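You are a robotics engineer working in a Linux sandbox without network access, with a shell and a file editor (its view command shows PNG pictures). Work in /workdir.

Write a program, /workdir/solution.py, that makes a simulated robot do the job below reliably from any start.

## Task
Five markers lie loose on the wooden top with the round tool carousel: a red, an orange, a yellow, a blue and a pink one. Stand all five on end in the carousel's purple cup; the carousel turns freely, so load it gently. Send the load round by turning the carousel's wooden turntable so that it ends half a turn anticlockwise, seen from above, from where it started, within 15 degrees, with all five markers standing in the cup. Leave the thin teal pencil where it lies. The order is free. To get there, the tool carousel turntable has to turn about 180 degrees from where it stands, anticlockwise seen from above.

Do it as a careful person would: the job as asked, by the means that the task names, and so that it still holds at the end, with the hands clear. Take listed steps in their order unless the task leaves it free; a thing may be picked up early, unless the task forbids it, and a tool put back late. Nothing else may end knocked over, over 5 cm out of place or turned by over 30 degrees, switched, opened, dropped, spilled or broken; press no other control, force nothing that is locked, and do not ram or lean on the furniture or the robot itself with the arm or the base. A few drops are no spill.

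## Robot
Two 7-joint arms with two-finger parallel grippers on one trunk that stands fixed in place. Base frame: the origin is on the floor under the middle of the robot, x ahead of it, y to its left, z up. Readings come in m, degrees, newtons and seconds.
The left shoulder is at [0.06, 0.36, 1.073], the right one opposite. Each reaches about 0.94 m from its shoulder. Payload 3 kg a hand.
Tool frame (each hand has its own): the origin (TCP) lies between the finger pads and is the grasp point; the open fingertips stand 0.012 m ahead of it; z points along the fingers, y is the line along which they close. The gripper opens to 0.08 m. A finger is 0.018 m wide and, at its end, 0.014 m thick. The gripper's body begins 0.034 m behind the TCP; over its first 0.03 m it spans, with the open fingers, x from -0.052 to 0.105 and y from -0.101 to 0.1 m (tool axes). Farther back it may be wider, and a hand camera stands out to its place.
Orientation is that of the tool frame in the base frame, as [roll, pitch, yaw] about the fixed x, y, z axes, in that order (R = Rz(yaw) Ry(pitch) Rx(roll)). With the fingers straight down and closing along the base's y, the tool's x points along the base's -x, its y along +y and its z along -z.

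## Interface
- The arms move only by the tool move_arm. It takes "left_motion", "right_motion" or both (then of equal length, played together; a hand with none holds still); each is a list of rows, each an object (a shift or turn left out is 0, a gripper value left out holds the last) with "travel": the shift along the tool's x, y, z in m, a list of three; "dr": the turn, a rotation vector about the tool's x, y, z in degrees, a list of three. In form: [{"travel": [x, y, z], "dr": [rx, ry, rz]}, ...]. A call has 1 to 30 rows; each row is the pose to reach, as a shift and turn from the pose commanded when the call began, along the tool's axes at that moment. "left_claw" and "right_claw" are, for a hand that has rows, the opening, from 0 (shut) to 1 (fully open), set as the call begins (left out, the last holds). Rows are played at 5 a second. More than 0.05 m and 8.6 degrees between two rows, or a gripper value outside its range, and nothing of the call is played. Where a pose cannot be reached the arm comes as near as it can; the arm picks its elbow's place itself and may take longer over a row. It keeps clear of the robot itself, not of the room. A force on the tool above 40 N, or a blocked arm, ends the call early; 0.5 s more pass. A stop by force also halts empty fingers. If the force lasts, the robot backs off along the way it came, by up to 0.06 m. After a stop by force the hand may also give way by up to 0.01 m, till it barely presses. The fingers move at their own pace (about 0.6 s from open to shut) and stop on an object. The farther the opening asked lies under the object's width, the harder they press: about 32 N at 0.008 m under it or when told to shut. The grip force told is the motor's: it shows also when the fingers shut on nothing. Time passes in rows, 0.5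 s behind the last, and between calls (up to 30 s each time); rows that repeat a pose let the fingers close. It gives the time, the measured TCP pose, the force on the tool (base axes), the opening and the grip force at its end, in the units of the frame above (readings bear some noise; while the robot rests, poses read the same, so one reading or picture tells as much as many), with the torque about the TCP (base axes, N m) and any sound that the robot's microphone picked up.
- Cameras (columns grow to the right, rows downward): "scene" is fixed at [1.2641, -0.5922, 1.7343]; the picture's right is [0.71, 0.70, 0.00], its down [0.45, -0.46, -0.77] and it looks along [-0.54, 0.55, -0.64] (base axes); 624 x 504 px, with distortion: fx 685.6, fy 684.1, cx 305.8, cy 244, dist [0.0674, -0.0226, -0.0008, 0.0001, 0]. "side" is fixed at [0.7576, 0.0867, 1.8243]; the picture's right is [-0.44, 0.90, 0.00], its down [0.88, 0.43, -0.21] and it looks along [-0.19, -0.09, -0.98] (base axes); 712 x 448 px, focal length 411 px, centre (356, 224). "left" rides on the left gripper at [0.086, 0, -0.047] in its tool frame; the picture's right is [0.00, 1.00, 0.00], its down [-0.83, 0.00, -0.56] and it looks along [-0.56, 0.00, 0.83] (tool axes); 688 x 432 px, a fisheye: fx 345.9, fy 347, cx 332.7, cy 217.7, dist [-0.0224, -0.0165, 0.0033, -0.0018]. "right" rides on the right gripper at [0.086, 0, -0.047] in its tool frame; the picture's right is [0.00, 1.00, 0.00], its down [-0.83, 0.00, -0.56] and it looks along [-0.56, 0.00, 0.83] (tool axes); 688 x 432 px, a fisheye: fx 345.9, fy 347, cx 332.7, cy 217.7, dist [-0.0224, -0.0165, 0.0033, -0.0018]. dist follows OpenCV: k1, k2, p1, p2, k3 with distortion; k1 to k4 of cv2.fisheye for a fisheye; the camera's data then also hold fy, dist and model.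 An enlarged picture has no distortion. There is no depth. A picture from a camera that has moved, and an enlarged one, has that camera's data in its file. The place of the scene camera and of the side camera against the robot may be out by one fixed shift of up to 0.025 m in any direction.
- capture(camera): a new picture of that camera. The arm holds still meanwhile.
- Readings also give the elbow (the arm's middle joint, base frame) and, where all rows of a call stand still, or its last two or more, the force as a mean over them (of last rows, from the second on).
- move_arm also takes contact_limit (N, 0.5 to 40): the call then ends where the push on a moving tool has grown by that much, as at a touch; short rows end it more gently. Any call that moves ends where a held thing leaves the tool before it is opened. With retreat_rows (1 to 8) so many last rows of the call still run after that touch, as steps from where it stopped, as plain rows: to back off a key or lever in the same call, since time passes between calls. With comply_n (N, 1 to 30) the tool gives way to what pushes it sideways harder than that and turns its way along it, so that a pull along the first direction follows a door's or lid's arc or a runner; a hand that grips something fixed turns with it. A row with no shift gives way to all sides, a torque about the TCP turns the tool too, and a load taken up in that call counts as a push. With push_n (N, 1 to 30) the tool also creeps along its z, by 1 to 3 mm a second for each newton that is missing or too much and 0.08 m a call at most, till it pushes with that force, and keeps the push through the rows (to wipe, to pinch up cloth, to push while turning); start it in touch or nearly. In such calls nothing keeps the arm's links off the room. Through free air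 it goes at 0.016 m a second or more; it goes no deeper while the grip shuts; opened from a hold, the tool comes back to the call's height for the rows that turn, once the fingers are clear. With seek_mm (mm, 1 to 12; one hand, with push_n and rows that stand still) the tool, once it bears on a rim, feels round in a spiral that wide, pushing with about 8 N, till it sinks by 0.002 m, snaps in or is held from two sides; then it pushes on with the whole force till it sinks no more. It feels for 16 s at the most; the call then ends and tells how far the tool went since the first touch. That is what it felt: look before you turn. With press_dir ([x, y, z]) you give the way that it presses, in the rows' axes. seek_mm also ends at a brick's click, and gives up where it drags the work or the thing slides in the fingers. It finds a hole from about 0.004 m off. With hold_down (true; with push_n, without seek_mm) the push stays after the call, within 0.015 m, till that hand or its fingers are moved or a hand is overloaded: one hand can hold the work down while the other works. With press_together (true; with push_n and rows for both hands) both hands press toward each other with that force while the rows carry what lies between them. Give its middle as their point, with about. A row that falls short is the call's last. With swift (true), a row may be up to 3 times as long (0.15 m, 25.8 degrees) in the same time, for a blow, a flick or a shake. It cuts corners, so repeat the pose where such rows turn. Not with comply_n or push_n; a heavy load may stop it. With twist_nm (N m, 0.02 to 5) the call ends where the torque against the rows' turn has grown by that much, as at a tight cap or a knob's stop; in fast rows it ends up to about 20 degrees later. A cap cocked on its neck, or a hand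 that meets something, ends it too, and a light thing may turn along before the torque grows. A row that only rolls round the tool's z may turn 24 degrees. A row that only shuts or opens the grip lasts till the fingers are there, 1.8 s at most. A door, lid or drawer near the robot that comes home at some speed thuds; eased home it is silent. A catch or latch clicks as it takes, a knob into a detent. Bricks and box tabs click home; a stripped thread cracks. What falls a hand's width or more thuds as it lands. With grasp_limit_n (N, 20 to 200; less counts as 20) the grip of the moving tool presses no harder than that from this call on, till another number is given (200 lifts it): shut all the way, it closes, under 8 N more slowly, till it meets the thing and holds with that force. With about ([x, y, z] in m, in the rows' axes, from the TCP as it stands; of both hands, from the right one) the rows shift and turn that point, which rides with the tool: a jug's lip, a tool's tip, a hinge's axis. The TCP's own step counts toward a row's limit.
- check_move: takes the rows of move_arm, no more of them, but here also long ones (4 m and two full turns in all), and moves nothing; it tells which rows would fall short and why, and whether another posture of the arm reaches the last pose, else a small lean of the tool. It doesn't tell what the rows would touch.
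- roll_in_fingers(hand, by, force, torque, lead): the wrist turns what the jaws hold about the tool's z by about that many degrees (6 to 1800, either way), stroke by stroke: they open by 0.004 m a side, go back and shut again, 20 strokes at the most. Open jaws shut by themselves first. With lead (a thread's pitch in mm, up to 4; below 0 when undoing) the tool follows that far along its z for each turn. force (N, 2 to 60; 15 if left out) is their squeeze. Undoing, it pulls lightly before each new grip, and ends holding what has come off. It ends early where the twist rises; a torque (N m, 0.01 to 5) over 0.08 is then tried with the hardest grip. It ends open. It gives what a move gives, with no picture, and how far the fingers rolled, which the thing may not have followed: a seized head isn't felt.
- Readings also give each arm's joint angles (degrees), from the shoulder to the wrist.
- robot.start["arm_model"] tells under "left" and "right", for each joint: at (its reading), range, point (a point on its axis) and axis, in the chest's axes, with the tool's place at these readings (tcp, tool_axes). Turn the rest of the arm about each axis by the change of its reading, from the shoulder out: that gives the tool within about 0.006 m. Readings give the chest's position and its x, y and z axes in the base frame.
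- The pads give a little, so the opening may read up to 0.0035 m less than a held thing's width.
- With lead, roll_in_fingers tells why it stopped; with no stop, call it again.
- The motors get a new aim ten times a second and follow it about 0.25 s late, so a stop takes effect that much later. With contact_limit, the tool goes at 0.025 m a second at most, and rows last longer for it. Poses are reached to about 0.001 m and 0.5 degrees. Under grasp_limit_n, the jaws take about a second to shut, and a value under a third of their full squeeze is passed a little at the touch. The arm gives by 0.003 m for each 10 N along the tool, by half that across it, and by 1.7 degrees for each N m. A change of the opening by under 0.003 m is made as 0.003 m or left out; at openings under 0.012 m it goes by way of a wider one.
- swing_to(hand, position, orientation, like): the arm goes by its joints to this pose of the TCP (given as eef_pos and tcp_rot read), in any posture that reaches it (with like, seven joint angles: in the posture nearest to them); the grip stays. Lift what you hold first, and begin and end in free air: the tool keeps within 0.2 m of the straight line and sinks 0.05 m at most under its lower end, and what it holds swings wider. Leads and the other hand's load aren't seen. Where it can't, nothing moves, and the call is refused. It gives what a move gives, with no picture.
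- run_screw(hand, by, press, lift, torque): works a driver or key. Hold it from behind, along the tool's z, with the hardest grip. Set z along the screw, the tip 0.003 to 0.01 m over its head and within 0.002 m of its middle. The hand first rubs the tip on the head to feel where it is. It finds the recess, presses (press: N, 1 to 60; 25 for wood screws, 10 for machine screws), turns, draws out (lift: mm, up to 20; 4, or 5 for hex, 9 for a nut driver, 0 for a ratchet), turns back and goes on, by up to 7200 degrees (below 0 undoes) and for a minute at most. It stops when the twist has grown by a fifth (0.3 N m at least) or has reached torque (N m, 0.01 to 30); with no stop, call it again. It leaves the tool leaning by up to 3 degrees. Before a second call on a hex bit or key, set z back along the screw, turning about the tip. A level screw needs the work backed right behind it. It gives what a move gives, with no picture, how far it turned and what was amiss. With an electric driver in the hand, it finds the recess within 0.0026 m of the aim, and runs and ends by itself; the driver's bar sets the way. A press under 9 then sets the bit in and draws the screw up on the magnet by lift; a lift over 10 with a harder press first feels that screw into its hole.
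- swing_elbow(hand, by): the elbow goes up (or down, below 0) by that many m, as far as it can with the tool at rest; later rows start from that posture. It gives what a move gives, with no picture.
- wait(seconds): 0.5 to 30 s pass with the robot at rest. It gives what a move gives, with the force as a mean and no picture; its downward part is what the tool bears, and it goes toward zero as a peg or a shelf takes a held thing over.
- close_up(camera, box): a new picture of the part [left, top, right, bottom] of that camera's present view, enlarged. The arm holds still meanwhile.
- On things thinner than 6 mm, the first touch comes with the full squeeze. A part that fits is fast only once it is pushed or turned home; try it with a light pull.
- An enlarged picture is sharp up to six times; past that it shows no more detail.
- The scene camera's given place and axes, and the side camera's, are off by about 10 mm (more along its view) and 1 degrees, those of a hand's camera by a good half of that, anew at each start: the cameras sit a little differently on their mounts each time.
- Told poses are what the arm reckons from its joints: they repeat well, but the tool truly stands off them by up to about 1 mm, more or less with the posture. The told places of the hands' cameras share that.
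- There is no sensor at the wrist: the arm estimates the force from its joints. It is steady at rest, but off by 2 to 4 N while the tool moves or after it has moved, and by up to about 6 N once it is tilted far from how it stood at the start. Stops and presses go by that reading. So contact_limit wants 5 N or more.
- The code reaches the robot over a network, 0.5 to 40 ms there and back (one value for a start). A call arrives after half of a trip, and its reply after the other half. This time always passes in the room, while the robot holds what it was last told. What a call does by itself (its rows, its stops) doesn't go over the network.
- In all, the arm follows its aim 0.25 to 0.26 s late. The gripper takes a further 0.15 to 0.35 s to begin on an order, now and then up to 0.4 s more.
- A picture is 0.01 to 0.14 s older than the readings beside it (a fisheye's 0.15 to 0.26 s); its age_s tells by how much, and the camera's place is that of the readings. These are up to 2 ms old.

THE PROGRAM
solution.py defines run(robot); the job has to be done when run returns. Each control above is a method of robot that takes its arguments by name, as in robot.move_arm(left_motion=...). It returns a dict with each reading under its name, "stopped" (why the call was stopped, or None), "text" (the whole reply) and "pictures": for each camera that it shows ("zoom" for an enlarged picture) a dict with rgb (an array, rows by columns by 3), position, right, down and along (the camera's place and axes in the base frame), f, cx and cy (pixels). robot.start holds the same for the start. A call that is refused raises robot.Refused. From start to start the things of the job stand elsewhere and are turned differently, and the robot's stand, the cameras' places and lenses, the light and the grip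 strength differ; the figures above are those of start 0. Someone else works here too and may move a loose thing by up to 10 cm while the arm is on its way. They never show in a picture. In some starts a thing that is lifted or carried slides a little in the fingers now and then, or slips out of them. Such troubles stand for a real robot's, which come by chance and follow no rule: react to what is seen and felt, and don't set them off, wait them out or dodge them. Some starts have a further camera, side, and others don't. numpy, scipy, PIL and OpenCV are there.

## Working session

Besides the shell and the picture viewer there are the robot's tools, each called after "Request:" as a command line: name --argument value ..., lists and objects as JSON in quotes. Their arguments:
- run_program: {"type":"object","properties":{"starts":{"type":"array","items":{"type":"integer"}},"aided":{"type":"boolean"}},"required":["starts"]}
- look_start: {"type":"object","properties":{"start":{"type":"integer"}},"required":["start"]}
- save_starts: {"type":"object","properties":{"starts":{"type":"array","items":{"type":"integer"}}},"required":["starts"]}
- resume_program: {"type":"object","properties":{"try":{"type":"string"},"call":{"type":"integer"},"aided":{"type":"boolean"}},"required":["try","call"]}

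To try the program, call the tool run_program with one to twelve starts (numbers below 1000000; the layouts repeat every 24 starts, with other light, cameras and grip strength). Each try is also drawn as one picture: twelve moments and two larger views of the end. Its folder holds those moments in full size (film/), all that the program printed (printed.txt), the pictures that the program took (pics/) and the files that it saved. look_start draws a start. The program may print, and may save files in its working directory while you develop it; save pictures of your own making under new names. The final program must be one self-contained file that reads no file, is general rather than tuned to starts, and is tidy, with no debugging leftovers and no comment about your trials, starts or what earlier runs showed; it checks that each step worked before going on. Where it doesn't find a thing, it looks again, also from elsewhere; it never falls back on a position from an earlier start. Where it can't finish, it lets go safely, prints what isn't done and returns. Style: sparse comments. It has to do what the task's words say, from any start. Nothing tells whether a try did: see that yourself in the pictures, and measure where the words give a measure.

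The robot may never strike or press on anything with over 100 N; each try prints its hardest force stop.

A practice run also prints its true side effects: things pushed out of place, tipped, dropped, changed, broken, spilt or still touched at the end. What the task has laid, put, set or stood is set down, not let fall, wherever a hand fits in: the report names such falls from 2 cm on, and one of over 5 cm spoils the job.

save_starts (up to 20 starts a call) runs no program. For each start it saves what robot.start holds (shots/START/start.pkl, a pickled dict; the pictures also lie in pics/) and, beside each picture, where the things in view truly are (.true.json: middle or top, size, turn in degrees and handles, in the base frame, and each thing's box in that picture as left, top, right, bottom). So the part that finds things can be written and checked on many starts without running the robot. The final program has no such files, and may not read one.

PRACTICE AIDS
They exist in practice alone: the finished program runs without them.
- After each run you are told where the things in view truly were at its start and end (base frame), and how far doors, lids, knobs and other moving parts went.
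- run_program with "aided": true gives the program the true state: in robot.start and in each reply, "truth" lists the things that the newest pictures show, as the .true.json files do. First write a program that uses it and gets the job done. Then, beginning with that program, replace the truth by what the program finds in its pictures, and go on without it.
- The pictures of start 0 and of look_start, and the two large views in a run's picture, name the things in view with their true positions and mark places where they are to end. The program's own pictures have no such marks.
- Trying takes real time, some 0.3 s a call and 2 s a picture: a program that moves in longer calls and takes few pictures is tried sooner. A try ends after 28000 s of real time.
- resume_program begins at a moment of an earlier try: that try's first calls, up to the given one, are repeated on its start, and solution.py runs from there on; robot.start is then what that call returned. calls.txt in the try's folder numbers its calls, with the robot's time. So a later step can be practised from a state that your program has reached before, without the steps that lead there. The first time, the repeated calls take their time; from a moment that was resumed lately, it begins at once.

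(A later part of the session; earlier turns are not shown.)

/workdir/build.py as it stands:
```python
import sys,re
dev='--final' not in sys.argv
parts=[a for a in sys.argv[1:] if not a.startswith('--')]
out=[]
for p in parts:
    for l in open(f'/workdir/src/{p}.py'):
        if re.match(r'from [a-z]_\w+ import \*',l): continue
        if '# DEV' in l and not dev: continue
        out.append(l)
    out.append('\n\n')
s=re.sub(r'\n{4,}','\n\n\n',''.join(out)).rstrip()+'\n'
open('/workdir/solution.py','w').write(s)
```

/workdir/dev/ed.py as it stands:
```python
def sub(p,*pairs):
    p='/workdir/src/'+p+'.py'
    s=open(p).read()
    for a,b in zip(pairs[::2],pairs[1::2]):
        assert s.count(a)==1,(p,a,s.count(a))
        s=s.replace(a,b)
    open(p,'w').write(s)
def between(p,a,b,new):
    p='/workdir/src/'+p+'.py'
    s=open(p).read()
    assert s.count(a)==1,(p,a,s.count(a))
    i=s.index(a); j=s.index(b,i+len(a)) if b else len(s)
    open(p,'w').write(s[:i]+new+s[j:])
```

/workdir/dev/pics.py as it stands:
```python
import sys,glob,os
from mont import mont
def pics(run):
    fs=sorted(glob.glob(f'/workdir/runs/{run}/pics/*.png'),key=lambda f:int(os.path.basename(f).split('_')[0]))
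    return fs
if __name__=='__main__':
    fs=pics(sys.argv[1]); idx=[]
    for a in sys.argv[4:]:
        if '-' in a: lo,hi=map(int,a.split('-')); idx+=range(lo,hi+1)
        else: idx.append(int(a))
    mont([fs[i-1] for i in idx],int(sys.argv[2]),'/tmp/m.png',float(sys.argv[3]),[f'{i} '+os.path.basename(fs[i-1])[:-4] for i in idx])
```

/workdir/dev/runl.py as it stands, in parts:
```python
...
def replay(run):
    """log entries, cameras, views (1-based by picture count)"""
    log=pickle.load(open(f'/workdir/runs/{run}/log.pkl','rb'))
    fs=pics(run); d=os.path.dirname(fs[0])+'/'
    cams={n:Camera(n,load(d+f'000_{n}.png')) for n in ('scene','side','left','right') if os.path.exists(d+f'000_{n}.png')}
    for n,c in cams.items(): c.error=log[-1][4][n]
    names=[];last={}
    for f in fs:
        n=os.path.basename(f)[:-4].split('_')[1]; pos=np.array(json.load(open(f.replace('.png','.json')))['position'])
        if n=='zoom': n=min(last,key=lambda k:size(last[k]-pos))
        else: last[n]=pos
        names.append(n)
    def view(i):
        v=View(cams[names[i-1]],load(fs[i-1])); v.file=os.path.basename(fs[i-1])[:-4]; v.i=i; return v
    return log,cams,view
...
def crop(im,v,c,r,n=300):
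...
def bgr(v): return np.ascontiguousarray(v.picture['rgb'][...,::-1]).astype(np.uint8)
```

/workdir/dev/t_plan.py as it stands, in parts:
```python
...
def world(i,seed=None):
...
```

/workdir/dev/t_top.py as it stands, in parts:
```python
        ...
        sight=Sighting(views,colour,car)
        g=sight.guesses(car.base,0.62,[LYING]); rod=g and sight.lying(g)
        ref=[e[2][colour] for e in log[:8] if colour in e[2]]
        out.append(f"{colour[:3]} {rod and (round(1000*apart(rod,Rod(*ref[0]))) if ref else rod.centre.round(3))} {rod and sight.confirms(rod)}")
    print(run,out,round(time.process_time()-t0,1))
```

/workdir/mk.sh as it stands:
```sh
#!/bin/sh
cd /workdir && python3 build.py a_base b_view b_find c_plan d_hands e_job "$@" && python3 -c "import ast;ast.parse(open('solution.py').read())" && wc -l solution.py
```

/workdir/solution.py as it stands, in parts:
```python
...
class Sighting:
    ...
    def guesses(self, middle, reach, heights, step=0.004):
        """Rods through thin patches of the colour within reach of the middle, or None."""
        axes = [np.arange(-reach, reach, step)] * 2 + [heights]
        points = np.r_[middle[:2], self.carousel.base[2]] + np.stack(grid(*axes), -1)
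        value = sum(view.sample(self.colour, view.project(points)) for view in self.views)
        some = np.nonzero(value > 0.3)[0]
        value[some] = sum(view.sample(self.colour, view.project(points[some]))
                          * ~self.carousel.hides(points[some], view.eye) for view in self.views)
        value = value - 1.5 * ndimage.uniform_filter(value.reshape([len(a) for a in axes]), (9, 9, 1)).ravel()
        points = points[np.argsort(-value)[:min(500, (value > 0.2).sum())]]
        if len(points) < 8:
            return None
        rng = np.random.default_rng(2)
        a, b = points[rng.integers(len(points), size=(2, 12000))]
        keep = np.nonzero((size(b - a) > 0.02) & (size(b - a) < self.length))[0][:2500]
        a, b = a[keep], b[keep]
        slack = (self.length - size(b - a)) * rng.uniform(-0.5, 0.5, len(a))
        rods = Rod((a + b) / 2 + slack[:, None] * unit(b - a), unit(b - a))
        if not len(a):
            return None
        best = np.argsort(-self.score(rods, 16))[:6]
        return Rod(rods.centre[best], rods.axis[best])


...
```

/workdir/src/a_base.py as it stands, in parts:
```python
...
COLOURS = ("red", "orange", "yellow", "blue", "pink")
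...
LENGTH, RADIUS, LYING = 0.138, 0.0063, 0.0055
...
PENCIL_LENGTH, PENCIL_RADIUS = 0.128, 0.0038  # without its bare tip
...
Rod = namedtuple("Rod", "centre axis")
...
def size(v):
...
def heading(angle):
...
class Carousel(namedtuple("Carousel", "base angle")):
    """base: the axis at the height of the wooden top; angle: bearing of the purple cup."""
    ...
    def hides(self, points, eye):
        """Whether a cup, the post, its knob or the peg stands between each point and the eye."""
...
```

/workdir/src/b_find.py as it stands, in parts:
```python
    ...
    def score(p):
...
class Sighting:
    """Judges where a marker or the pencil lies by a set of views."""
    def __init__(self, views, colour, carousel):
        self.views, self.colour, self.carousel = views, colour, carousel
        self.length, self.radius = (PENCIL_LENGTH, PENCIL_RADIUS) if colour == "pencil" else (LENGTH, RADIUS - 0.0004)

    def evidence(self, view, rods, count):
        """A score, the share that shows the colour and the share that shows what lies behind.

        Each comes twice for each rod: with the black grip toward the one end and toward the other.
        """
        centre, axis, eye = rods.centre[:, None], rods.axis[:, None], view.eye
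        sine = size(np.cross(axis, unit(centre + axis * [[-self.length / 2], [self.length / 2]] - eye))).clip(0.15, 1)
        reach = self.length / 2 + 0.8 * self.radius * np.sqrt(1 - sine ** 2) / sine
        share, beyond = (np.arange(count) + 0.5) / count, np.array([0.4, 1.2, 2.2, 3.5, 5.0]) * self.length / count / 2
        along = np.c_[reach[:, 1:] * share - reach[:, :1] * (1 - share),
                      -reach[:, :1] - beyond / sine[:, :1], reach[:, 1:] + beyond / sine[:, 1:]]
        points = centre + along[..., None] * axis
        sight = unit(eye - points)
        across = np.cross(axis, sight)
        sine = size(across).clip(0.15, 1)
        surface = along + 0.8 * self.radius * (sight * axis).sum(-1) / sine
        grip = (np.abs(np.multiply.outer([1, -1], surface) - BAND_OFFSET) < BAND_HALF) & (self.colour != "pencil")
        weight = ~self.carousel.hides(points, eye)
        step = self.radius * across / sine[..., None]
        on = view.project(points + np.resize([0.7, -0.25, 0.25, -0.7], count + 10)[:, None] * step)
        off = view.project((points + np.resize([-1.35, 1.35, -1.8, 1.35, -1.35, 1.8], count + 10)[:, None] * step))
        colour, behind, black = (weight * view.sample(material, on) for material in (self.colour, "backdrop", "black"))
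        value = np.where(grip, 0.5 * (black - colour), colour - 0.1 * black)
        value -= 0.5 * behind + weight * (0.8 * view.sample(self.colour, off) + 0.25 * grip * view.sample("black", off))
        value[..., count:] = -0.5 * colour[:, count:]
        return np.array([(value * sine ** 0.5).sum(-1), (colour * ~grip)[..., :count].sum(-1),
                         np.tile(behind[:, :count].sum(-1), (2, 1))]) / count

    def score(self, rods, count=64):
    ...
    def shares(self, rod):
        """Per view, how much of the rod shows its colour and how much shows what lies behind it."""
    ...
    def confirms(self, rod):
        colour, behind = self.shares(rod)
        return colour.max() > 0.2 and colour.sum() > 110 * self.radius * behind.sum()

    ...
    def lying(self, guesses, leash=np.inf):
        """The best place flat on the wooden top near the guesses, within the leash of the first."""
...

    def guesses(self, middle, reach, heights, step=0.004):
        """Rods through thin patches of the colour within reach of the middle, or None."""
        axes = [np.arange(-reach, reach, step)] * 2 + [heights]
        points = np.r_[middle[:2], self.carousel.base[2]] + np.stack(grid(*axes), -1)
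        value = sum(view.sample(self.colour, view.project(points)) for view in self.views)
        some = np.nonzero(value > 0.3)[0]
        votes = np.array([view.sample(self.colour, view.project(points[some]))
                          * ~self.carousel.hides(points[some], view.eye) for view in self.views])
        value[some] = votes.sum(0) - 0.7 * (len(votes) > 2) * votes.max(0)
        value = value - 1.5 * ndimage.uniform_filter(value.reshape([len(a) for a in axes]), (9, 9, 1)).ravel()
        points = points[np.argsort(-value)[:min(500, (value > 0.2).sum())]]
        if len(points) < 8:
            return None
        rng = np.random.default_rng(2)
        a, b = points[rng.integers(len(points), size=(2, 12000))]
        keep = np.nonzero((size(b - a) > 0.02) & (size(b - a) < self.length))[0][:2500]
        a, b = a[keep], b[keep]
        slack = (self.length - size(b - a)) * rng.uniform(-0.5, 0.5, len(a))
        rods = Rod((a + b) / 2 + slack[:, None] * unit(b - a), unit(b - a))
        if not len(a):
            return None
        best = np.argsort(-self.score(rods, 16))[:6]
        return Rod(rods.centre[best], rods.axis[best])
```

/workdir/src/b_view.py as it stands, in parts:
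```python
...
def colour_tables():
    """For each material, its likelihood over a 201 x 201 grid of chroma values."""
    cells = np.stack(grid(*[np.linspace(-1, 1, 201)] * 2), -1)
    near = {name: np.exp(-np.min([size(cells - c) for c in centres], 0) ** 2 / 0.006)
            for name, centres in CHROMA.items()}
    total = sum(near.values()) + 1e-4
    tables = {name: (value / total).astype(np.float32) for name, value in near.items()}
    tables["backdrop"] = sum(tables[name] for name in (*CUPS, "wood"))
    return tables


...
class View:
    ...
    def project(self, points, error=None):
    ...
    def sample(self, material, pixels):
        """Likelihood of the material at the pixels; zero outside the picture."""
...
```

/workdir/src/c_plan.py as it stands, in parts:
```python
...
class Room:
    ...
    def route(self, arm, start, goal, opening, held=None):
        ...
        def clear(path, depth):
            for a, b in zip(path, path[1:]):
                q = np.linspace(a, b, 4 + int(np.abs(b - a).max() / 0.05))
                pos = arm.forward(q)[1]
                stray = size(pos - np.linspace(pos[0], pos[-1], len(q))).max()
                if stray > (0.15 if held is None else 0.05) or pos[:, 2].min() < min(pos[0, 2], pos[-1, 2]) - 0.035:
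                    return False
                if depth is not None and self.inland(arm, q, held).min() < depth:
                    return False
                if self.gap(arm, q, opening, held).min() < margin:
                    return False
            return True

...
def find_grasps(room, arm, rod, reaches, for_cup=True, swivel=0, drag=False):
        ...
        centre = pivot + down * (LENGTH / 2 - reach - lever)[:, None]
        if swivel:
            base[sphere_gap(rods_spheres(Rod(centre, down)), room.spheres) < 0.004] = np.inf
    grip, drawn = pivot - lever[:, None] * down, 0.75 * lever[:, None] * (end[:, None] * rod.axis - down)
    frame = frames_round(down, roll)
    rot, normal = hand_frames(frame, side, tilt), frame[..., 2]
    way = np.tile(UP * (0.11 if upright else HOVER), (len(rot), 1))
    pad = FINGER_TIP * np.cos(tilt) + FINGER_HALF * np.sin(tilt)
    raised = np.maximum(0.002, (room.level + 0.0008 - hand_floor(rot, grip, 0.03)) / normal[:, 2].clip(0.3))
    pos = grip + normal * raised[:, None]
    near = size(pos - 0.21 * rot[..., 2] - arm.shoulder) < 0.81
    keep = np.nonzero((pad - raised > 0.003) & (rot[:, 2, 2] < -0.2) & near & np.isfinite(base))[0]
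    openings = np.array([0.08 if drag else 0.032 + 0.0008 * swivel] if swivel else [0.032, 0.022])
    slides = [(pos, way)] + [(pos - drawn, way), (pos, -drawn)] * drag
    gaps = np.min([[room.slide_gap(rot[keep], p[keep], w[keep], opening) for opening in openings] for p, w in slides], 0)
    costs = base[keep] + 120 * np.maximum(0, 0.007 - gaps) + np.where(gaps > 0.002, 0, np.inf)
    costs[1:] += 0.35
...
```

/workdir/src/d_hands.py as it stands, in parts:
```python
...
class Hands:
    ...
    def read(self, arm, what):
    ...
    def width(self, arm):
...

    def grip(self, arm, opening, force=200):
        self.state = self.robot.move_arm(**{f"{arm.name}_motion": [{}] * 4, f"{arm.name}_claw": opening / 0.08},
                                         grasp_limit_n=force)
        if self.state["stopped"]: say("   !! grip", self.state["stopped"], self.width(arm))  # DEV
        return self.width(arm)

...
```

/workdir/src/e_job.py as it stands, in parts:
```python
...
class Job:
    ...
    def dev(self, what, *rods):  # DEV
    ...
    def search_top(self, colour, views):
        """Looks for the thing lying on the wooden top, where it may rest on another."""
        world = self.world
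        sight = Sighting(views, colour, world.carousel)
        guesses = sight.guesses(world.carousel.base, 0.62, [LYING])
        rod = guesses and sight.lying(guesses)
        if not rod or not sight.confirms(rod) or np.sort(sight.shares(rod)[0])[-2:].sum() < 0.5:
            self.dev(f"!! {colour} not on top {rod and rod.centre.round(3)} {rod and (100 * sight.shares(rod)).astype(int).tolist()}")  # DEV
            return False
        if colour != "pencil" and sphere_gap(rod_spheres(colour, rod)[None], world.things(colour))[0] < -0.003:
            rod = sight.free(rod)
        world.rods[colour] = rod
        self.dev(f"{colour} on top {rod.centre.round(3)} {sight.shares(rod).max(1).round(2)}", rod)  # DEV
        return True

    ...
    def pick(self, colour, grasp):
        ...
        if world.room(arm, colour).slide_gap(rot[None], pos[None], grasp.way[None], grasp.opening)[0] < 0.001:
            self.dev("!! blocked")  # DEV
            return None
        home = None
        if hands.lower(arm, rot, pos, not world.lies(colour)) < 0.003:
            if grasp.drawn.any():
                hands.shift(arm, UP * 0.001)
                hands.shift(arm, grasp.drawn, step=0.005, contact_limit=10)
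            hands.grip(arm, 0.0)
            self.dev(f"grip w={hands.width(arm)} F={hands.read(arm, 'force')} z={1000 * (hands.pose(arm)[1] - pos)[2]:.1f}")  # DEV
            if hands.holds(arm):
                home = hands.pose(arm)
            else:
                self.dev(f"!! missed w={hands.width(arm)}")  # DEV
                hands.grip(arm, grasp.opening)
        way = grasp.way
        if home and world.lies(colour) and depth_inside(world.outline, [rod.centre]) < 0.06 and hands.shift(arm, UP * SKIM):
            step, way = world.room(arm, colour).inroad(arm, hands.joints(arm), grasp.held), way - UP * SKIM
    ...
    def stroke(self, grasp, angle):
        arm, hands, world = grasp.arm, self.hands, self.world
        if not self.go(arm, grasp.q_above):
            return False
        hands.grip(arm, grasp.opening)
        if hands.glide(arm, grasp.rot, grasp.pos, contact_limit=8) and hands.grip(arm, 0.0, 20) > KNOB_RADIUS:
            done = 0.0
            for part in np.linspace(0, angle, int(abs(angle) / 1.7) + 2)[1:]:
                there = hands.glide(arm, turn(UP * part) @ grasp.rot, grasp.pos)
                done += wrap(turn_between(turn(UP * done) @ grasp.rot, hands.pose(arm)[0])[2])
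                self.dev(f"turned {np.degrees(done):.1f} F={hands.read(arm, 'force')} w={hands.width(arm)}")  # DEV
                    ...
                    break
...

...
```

View /tmp/m.png

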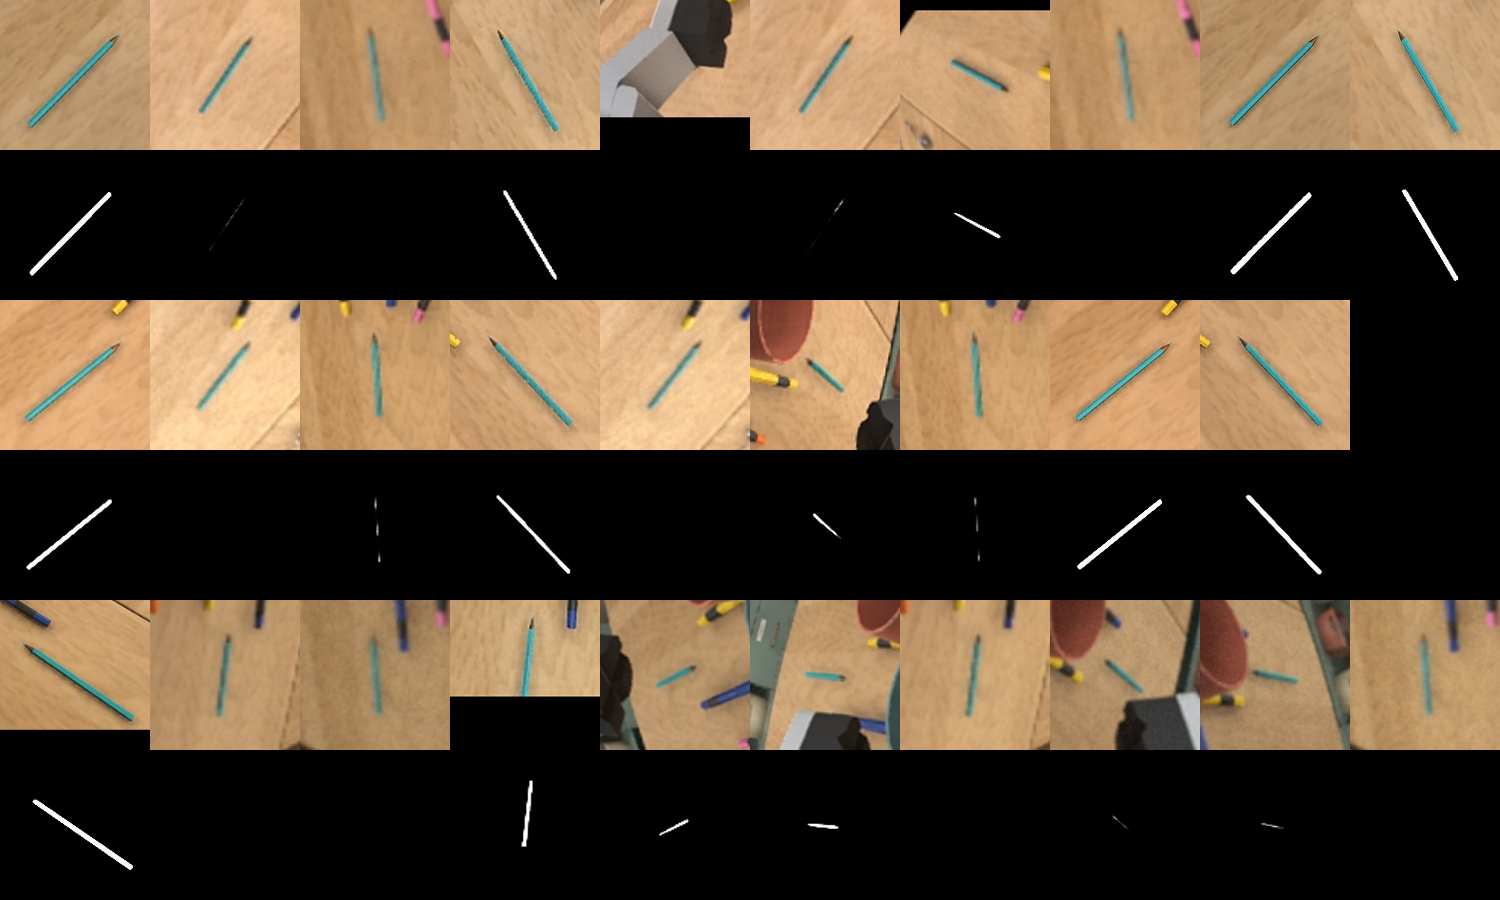

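```bash
cd /workdir && export OMP_NUM_THREADS=1 OPENBLAS_NUM_THREADS=1 && python3 - <<'EOF'
import sys; sys.path.insert(0,'/workdir/dev')
from ed import *
sub('b_find','''        votes = np.array([view.sample(self.colour, view.project(points[some]))
                          * ~self.carousel.hides(points[some], view.eye) for view in self.views])
        value[some] = votes.sum(0) - 0.7 * (len(votes) > 2) * votes.max(0)
''','''        value[some] = sum(view.sample(self.colour, view.project(points[some]))
                          * ~self.carousel.hides(points[some], view.eye) for view in self.views)
''',
'''        self.length, self.radius = (PENCIL_LENGTH, PENCIL_RADIUS) if colour == "pencil" else (LENGTH, RADIUS - 0.0004)
''','''        self.length, self.radius, self.backdrop = LENGTH, RADIUS - 0.0004, "backdrop"
        if colour == "pencil":
            self.length, self.radius, self.backdrop = PENCIL_LENGTH, PENCIL_RADIUS, "wood"
''',
'''(self.colour, "backdrop", "black")''','''(self.colour, self.backdrop, "black")''',
'''    def guesses(self, middle''','''    def on_top(self):
        """Where the thing lies on the wooden top, or None."""
        base = self.carousel.base
        for middle, reach in [(base, 0.62)] + [(base + 0.3 * heading(i * np.pi / 4), 0.2) for i in range(8)]:
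            guesses = self.guesses(middle, reach, [LYING])
            rod = guesses and self.lying(guesses)
            if rod and self.confirms(rod) and np.sort(self.shares(rod)[0])[-2:].sum() > 0.5:
                return rod
        return None

    def guesses(self, middle''')
sub('b_view','''    return tables
''','''    tables["pencil"] += 0.6 * tables["teal"]  # blurred against the wood, it looks like the teal cup
    return tables
''')
between('e_job','''        guesses = sight.guesses(world.carousel.base, 0.62, [LYING])''','''            return False''','''        rod = sight.on_top()
        if not rod:
            self.dev(f"!! {colour} not on top")  # DEV
''')
sub('e_job','''        self.dev(f"{colour} on top {rod.centre.round(3)} {sight.shares(rod).max(1).round(2)}", rod)  # DEV''','''        self.dev(f"{colour} on top {rod.centre.round(3)} {sight.shares(rod).max(1).round(2)}", *[rod][:colour != "pencil"])  # DEV''')
EOF
cd dev; sed -i 's/g=sight.guesses(car.base,0.62,\[LYING\]); rod=g and sight.lying(g)/rod=sight.on_top()/; s/ {rod and sight.confirms(rod)}/ {rod and round(float(sight.shares(rod)[0].sum()\/sight.shares(rod)[1].sum()),1)}/; s/rod.centre.round(3)/(1000*rod.centre).round()/' t_top.py; python3 t_top.py '015*' '011*'
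```

```text
011_start11 ['red 1 1.7', 'ora 1 0.7', 'yel 0 1.2', 'blu 2 1.2', 'pin 0 19.9', 'pen 1 36.1'] 8.3
011_start2 ['red 1 1.7', 'ora 1 1.7', 'yel 1 1.0', 'blu 0 2.8', 'pin 1 29.7', 'pen 5 12.8'] 9.7
011_start22 ['red 2 1.0', 'ora 1 1.2', 'yel 1 1.8', 'blu 0 1.6', 'pin 1 25.7', 'pen 2 58.9'] 9.0
011_start3 ['red 3 1.3', 'ora 1 0.8', 'yel 1 0.8', 'blu 2 1.5', 'pin 2 15.3', 'pen 2 21.9'] 7.4
015_start1 ['red 1 2.0', 'ora 1 1.4', 'yel 1 0.9', 'blu 2 1.9', 'pin 1 14.9', 'pen 6 22.5'] 7.1
015_start10 ['red 0 1.4', 'ora 0 1.2', 'yel 1 0.9', 'blu 1 2.3', 'pin 1 13.8', 'pen [766. -50. 854.] 13.3'] 6.8
015_start2 ['red 1 1.6', 'ora 1 1.7', 'yel 1 1.0', 'blu 0 2.7', 'pin 2 26.1', 'pen 1 15.6'] 6.5
015_start4 ['red 1 1.1', 'ora 0 1.0', 'yel 1 0.9', 'blu 0 1.3', 'pin 1 7.3', 'pen 2 27.5'] 9.4
015_start5 ['red 1 1.5', 'ora 1 1.2', 'yel 1 0.8', 'blu 1 2.1', 'pin 2 5.7', 'pen 6 24.9'] 7.0
015_start6 ['red 2 2.0', 'ora 3 1.5', 'yel 1 1.2', 'blu 2 2.1', 'pin 1 19.6', 'pen 3 10.4'] 7.0
015_start7 ['red 0 1.5', 'ora 0 1.4', 'yel 1 0.8', 'blu 1 1.3', 'pin 1 18.2', 'pen 5 9.1'] 7.9
015_start9 ['red 1 1.3', 'ora 0 0.9', 'yel 0 1.1', 'blu 1 1.8', 'pin 1 8.1', 'pen 6 66.6'] 8.1
```

```bash
cd /workdir/dev && export OMP_NUM_THREADS=1 OPENBLAS_NUM_THREADS=1 && cat > t_sh.py <<'EOF'
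import sys,glob,time
from runl import *
rows=[]
for run,colour in (('011_start11','orange'),('011_start3','orange'),('015_start5','yellow'),('015_start7','yellow'),('015_start9','orange'),('011_start22','red')):
    log,cams,view=replay(run)
    t,w,rods,car,errs,count,truth=log[0]
    car=Carousel(*car)
    views=[view(i) for i in range(len(cams)+1,count+1)]
    rod=Rod(*log[5][2][colour]); s=Sighting(views,colour,car).shares(rod)
    print(run,colour)
    print(' px ',[int(v.picture['f']*0.0126/size(v.eye-rod.centre)) for v in views]); print(' col',(100*s[0]).astype(int).tolist()); print(' beh',(100*s[1]).astype(int).tolist())
    ims=[]
    for v in views:
        im=bgr(v); ims.append(crop(im,v,rod.centre,0.09,125))
    rows.append(np.hstack((ims+[ims[0]*0]*12)[:12]))
cv2.imwrite('/tmp/m.png',np.vstack(rows))
EOF
python3 t_sh.py
```

```text
011_start11 orange
 px  [8, 6, 6, 7, 10, 16, 16, 6, 11, 14, 14, 6, 9, 8]
 col [8, 28, 39, 29, 27, 29, 35, 32, 0, 0, 0, 38, 13, 30]
 beh [72, 60, 47, 53, 3, 1, 2, 57, 2, 0, 0, 48, 65, 51]
011_start3 orange
 px  [7, 5, 4, 5, 9, 7, 8, 5, 8, 9, 8, 4, 10, 10]
 col [50, 37, 10, 47, 0, 8, 7, 41, 42, 35, 31, 10, 56, 63]
 beh [31, 52, 81, 35, 0, 21, 11, 48, 41, 52, 41, 82, 26, 15]
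015_start5 yellow
 px  [7, 5, 5, 5, 10, 8, 9, 5, 10, 9, 13, 5, 11, 9]
 col [46, 19, 21, 47, 26, 15, 1, 17, 40, 25, 9, 21, 51, 58]
 beh [33, 66, 65, 34, 24, 14, 9, 69, 27, 41, 5, 66, 27, 18]
015_start7 yellow
 px  [10, 5, 5, 6, 10, 9, 10, 5, 10, 9, 10, 5, 13, 10]
 col [50, 33, 35, 38, 41, 11, 4, 32, 26, 7, 7, 31, 50, 52]
 beh [32, 52, 55, 43, 33, 33, 18, 53, 40, 32, 26, 60, 31, 28]
015_start9 orange
 px  [6, 6, 5, 5, 9, 9, 14, 6, 11, 13, 14, 5, 9, 9]
 col [32, 38, 28, 29, 46, 8, 4, 40, 43, 0, 13, 27, 44, 40]
 beh [51, 46, 56, 55, 20, 24, 1, 43, 15, 2, 0, 58, 38, 43]
011_start22 red
 px  [7, 6, 7, 8, 9, 13, 13, 6, 9, 9, 10, 7, 8, 9]
 col [30, 30, 43, 64, 0, 0, 0, 27, 9, 0, 0, 42, 34, 67]
 beh [55, 58, 36, 15, 0, 0, 0, 61, 14, 0, 0, 40, 50, 12]
```

View /tmp/m.png

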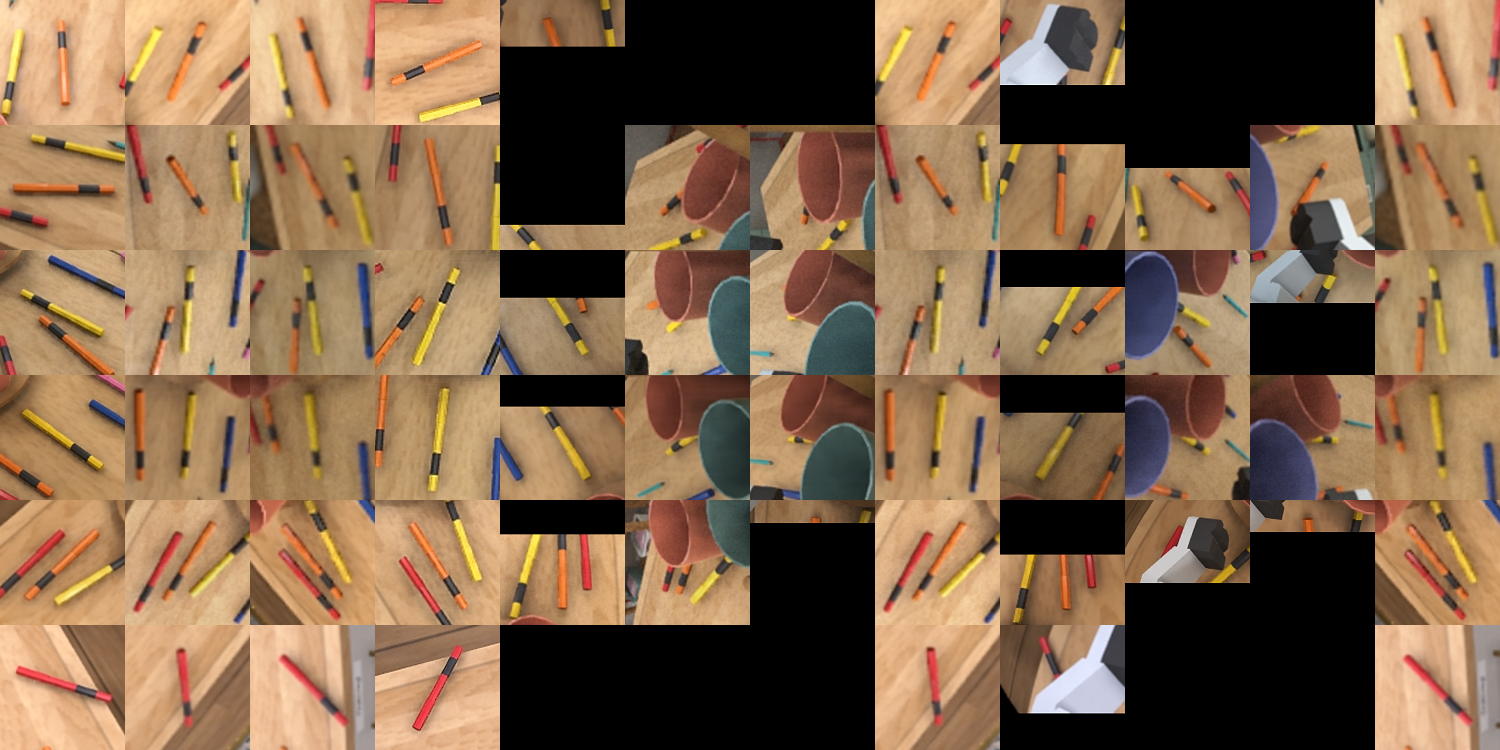

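```bash
cd /workdir/dev && export OMP_NUM_THREADS=1 OPENBLAS_NUM_THREADS=1 && python3 - <<'EOF'
import sys; sys.path.insert(0,'/workdir/dev')
from ed import *
sub('b_find','''        value = np.where(grip, 0.5 * (black - colour), colour - 0.1 * black)
        value -= 0.5 * behind + weight * (0.8 * view.sample(self.colour, off) + 0.25 * grip * view.sample("black", off))
''','''        beside = weight * view.sample(self.colour, off)
        value = np.where(grip, 0.5 * (black - colour), colour - 0.1 * black)
        value -= 0.5 * behind + 0.8 * beside + 0.25 * weight * grip * view.sample("black", off)
''','''(colour * ~grip)[..., :count].sum(-1),''','''((colour - beside) * ~grip)[..., :count].sum(-1),''')
EOF
cat > t_conf.py <<'EOF'
import sys,glob,time
from runl import *
T=[];F=[];H=[];HF=[]
for run in sorted(r.split('/')[-1] for p in sys.argv[1:] for r in glob.glob('/workdir/runs/'+p)):
    log,cams,view=replay(run)
    t,w,rods,car,errs,count,truth=log[0]
    car=Carousel(*car)
    views=[view(i) for i in range(len(cams)+1,count+1)]
    for colour in COLOURS:
        rod=Rod(*log[5][2][colour]); S=Sighting(views,colour,car); s=S.shares(rod)
        T.append((s[0].max(),np.sort(s[0])[-2:].sum(),s[0].sum()/s[1].sum(),run,colour))
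        for i in range(8):
            m=car.base+0.3*heading(i*np.pi/4)
            g=S.guesses(m,0.2,[LYING]); r=g and S.lying(g)
            if r and size(r.centre-rod.centre)>0.1:
                s=S.shares(r); F.append((s[0].max(),np.sort(s[0])[-2:].sum(),s[0].sum()/(s[1].sum()+1e-3),run,colour,r.centre.round(2).tolist()))
    colour=None
    for t,w,rods,car,errs,count,truth in log:
        if w.startswith('=='): colour=w.split()[1]
        if w.startswith('hover'):
            rod=Rod(*rods[colour])
            if rod.centre[2]>0.86: continue
            S=Sighting([view(count)],colour,Carousel(*car)); s=S.shares(rod); H.append((s[0,0],s[0,0]/(s[1,0]+1e-3),run,colour,count))
            for c in COLOURS:
                if c not in rods: continue
                S=Sighting(S.views,c,Carousel(*car)); g=S.guesses(rod.centre,0.2,[LYING],0.003); r=g and S.lying(g)
                if r and size(r.centre-rods[c][0])>0.06:
                    s=S.shares(r); HF.append((s[0,0],s[0,0]/(s[1,0]+1e-3),float(S.score(r)[0]),run,c,count,round(float(rods[c][0][2]),2)))
f=lambda L:[print('  ',[round(float(x),2) if isinstance(x,(float,np.floating)) else x for x in l]) for l in L]
print('true, worst ratio'); f(sorted(T,key=lambda x:x[2])[:5]); print('true, worst top2'); f(sorted(T,key=lambda x:x[1])[:4])
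print('false'); f(sorted(F,key=lambda x:-x[1])[:10])
print('hover'); f(sorted(H,key=lambda x:x[1])[:5]); print('hover false'); f(sorted(HF,key=lambda x:-x[0])[:14])
EOF
python3 t_conf.py '015*' '011*'
```

```text
true, worst ratio
   [0.39, 0.76, 0.61, '011_start11', 'orange']
   [0.64, 1.16, 0.74, '011_start3', 'orange']
   [0.51, 1.0, 0.75, '015_start7', 'yellow']
   [0.58, 1.08, 0.76, '011_start3', 'yellow']
   [0.58, 1.1, 0.78, '015_start5', 'yellow']
true, worst top2
   [0.39, 0.76, 0.61, '011_start11', 'orange']
   [0.45, 0.88, 0.82, '015_start9', 'orange']
   [0.47, 0.93, 0.87, '015_start10', 'yellow']
   [0.51, 1.0, 0.75, '015_start7', 'yellow']
false
   [0.27, 0.52, 0.26, '015_start4', 'red', [0.52, -0.6, 0.86]]
   [0.23, 0.44, 0.56, '015_start6', 'orange', [0.19, -0.44, 0.86]]
   [0.22, 0.43, 0.32, '015_start4', 'red', [0.25, -0.35, 0.86]]
   [0.21, 0.42, 0.85, '015_start9', 'orange', [0.17, -0.49, 0.86]]
   [0.2, 0.4, 0.24, '015_start5', 'red', [0.28, -0.34, 0.86]]
   [0.2, 0.4, 0.24, '015_start5', 'red', [0.28, -0.35, 0.86]]
   [0.2, 0.4, 0.53, '011_start3', 'red', [0.25, -0.34, 0.86]]
   [0.16, 0.28, 0.07, '011_start22', 'red', [0.69, 0.35, 0.85]]
   [0.13, 0.25, 0.49, '015_start6', 'orange', [0.14, -0.45, 0.86]]
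   [0.12, 0.24, 0.36, '015_start9', 'orange', [0.17, -0.4, 0.86]]
hover
   [0.44, 1.16, '015_start1', 'yellow', 39]
   [0.54, 2.08, '015_start2', 'yellow', 75]
   [0.51, 2.25, '015_start2', 'orange', 52]
   [0.57, 2.46, '011_start3', 'yellow', 45]
   [0.58, 2.52, '011_start3', 'orange', 29]
hover false
   [0.17, 2.98, 0.14, '011_start3', 'red', 29, 0.95]
   [0.12, 2.46, 0.13, '015_start4', 'orange', 67, 0.95]
   [0.11, 4.59, 0.15, '011_start11', 'red', 44, 0.95]
   [0.08, 11.12, 0.15, '011_start3', 'red', 55, 0.95]
   [0.07, 8.19, 0.11, '015_start10', 'red', 54, 0.94]
   [0.07, 4.38, 0.14, '011_start11', 'red', 54, 0.95]
   [0.06, 0.6, 0.09, '015_start10', 'pink', 44, 0.86]
   [0.06, 1.92, 0.12, '011_start3', 'red', 39, 0.95]
   [0.05, 2.52, 0.03, '011_start3', 'red', 45, 0.95]
   [0.05, 1.18, 0.1, '015_start4', 'orange', 50, 0.95]
   [0.03, 0.81, 0.05, '011_start11', 'orange', 65, 0.95]
   [0.02, 1.03, 0.01, '015_start10', 'yellow', 64, 0.95]
   [0.02, 1.18, 0.05, '011_start22', 'orange', 65, 0.95]
   [0.0, 0.0, 0.0, '015_start6', 'pink', 25, 0.86]
```

```bash
cd /workdir && export OMP_NUM_THREADS=1 OPENBLAS_NUM_THREADS=1 && python3 - <<'EOF'
import sys; sys.path.insert(0,'/workdir/dev')
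from ed import *
sub('b_find','colour.sum() > 110 * self.radius * behind.sum()','colour.sum() > 0.4 * behind.sum()','[-2:].sum() > 0.5:','[-2:].sum() > 0.55:')
sub('c_plan','room.level + 0.0008 - hand_floor','room.level + 0.0001 - hand_floor')
sub('d_hands','''    def grip(self, arm, opening, force=200):
        self.state = self.robot.move_arm(**{f"{arm.name}_motion": [{}] * 4, f"{arm.name}_claw": opening / 0.08},
                                         grasp_limit_n=force)
''','''    def grip(self, arm, opening):
        self.state = self.robot.move_arm(**{f"{arm.name}_motion": [{}] * 4, f"{arm.name}_claw": opening / 0.08},
                                         grasp_limit_n=200 if opening else 20)
''')
sub('e_job','hands.grip(arm, 0.0, 20)','hands.grip(arm, 0.0)',
'''self.dev(f"grip w={hands.width(arm)} F={hands.read(arm, 'force')} z=''','''self.dev(f"grip w={hands.width(arm)} N={hands.read(arm, 'gripper_force')} F={hands.read(arm, 'force')} z=''')
EOF
./mk.sh; cd dev; python3 t_top.py '015_start10' '015_start7' '011_start11'
```

```text
1688 solution.py
011_start11 ['red 1 1.6', 'ora 1 0.6', 'yel 0 1.2', 'blu 2 1.2', 'pin 0 19.7', 'pen 1 30.6'] 6.8
015_start10 ['red 0 1.4', 'ora 0 1.0', 'yel 1 0.9', 'blu 1 2.3', 'pin 1 12.9', 'pen [766. -50. 854.] 9.0'] 6.9
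015_start7 ['red 0 1.5', 'ora 0 1.3', 'yel 1 0.8', 'blu 1 1.3', 'pin 1 17.1', 'pen 5 5.9'] 7.7
```

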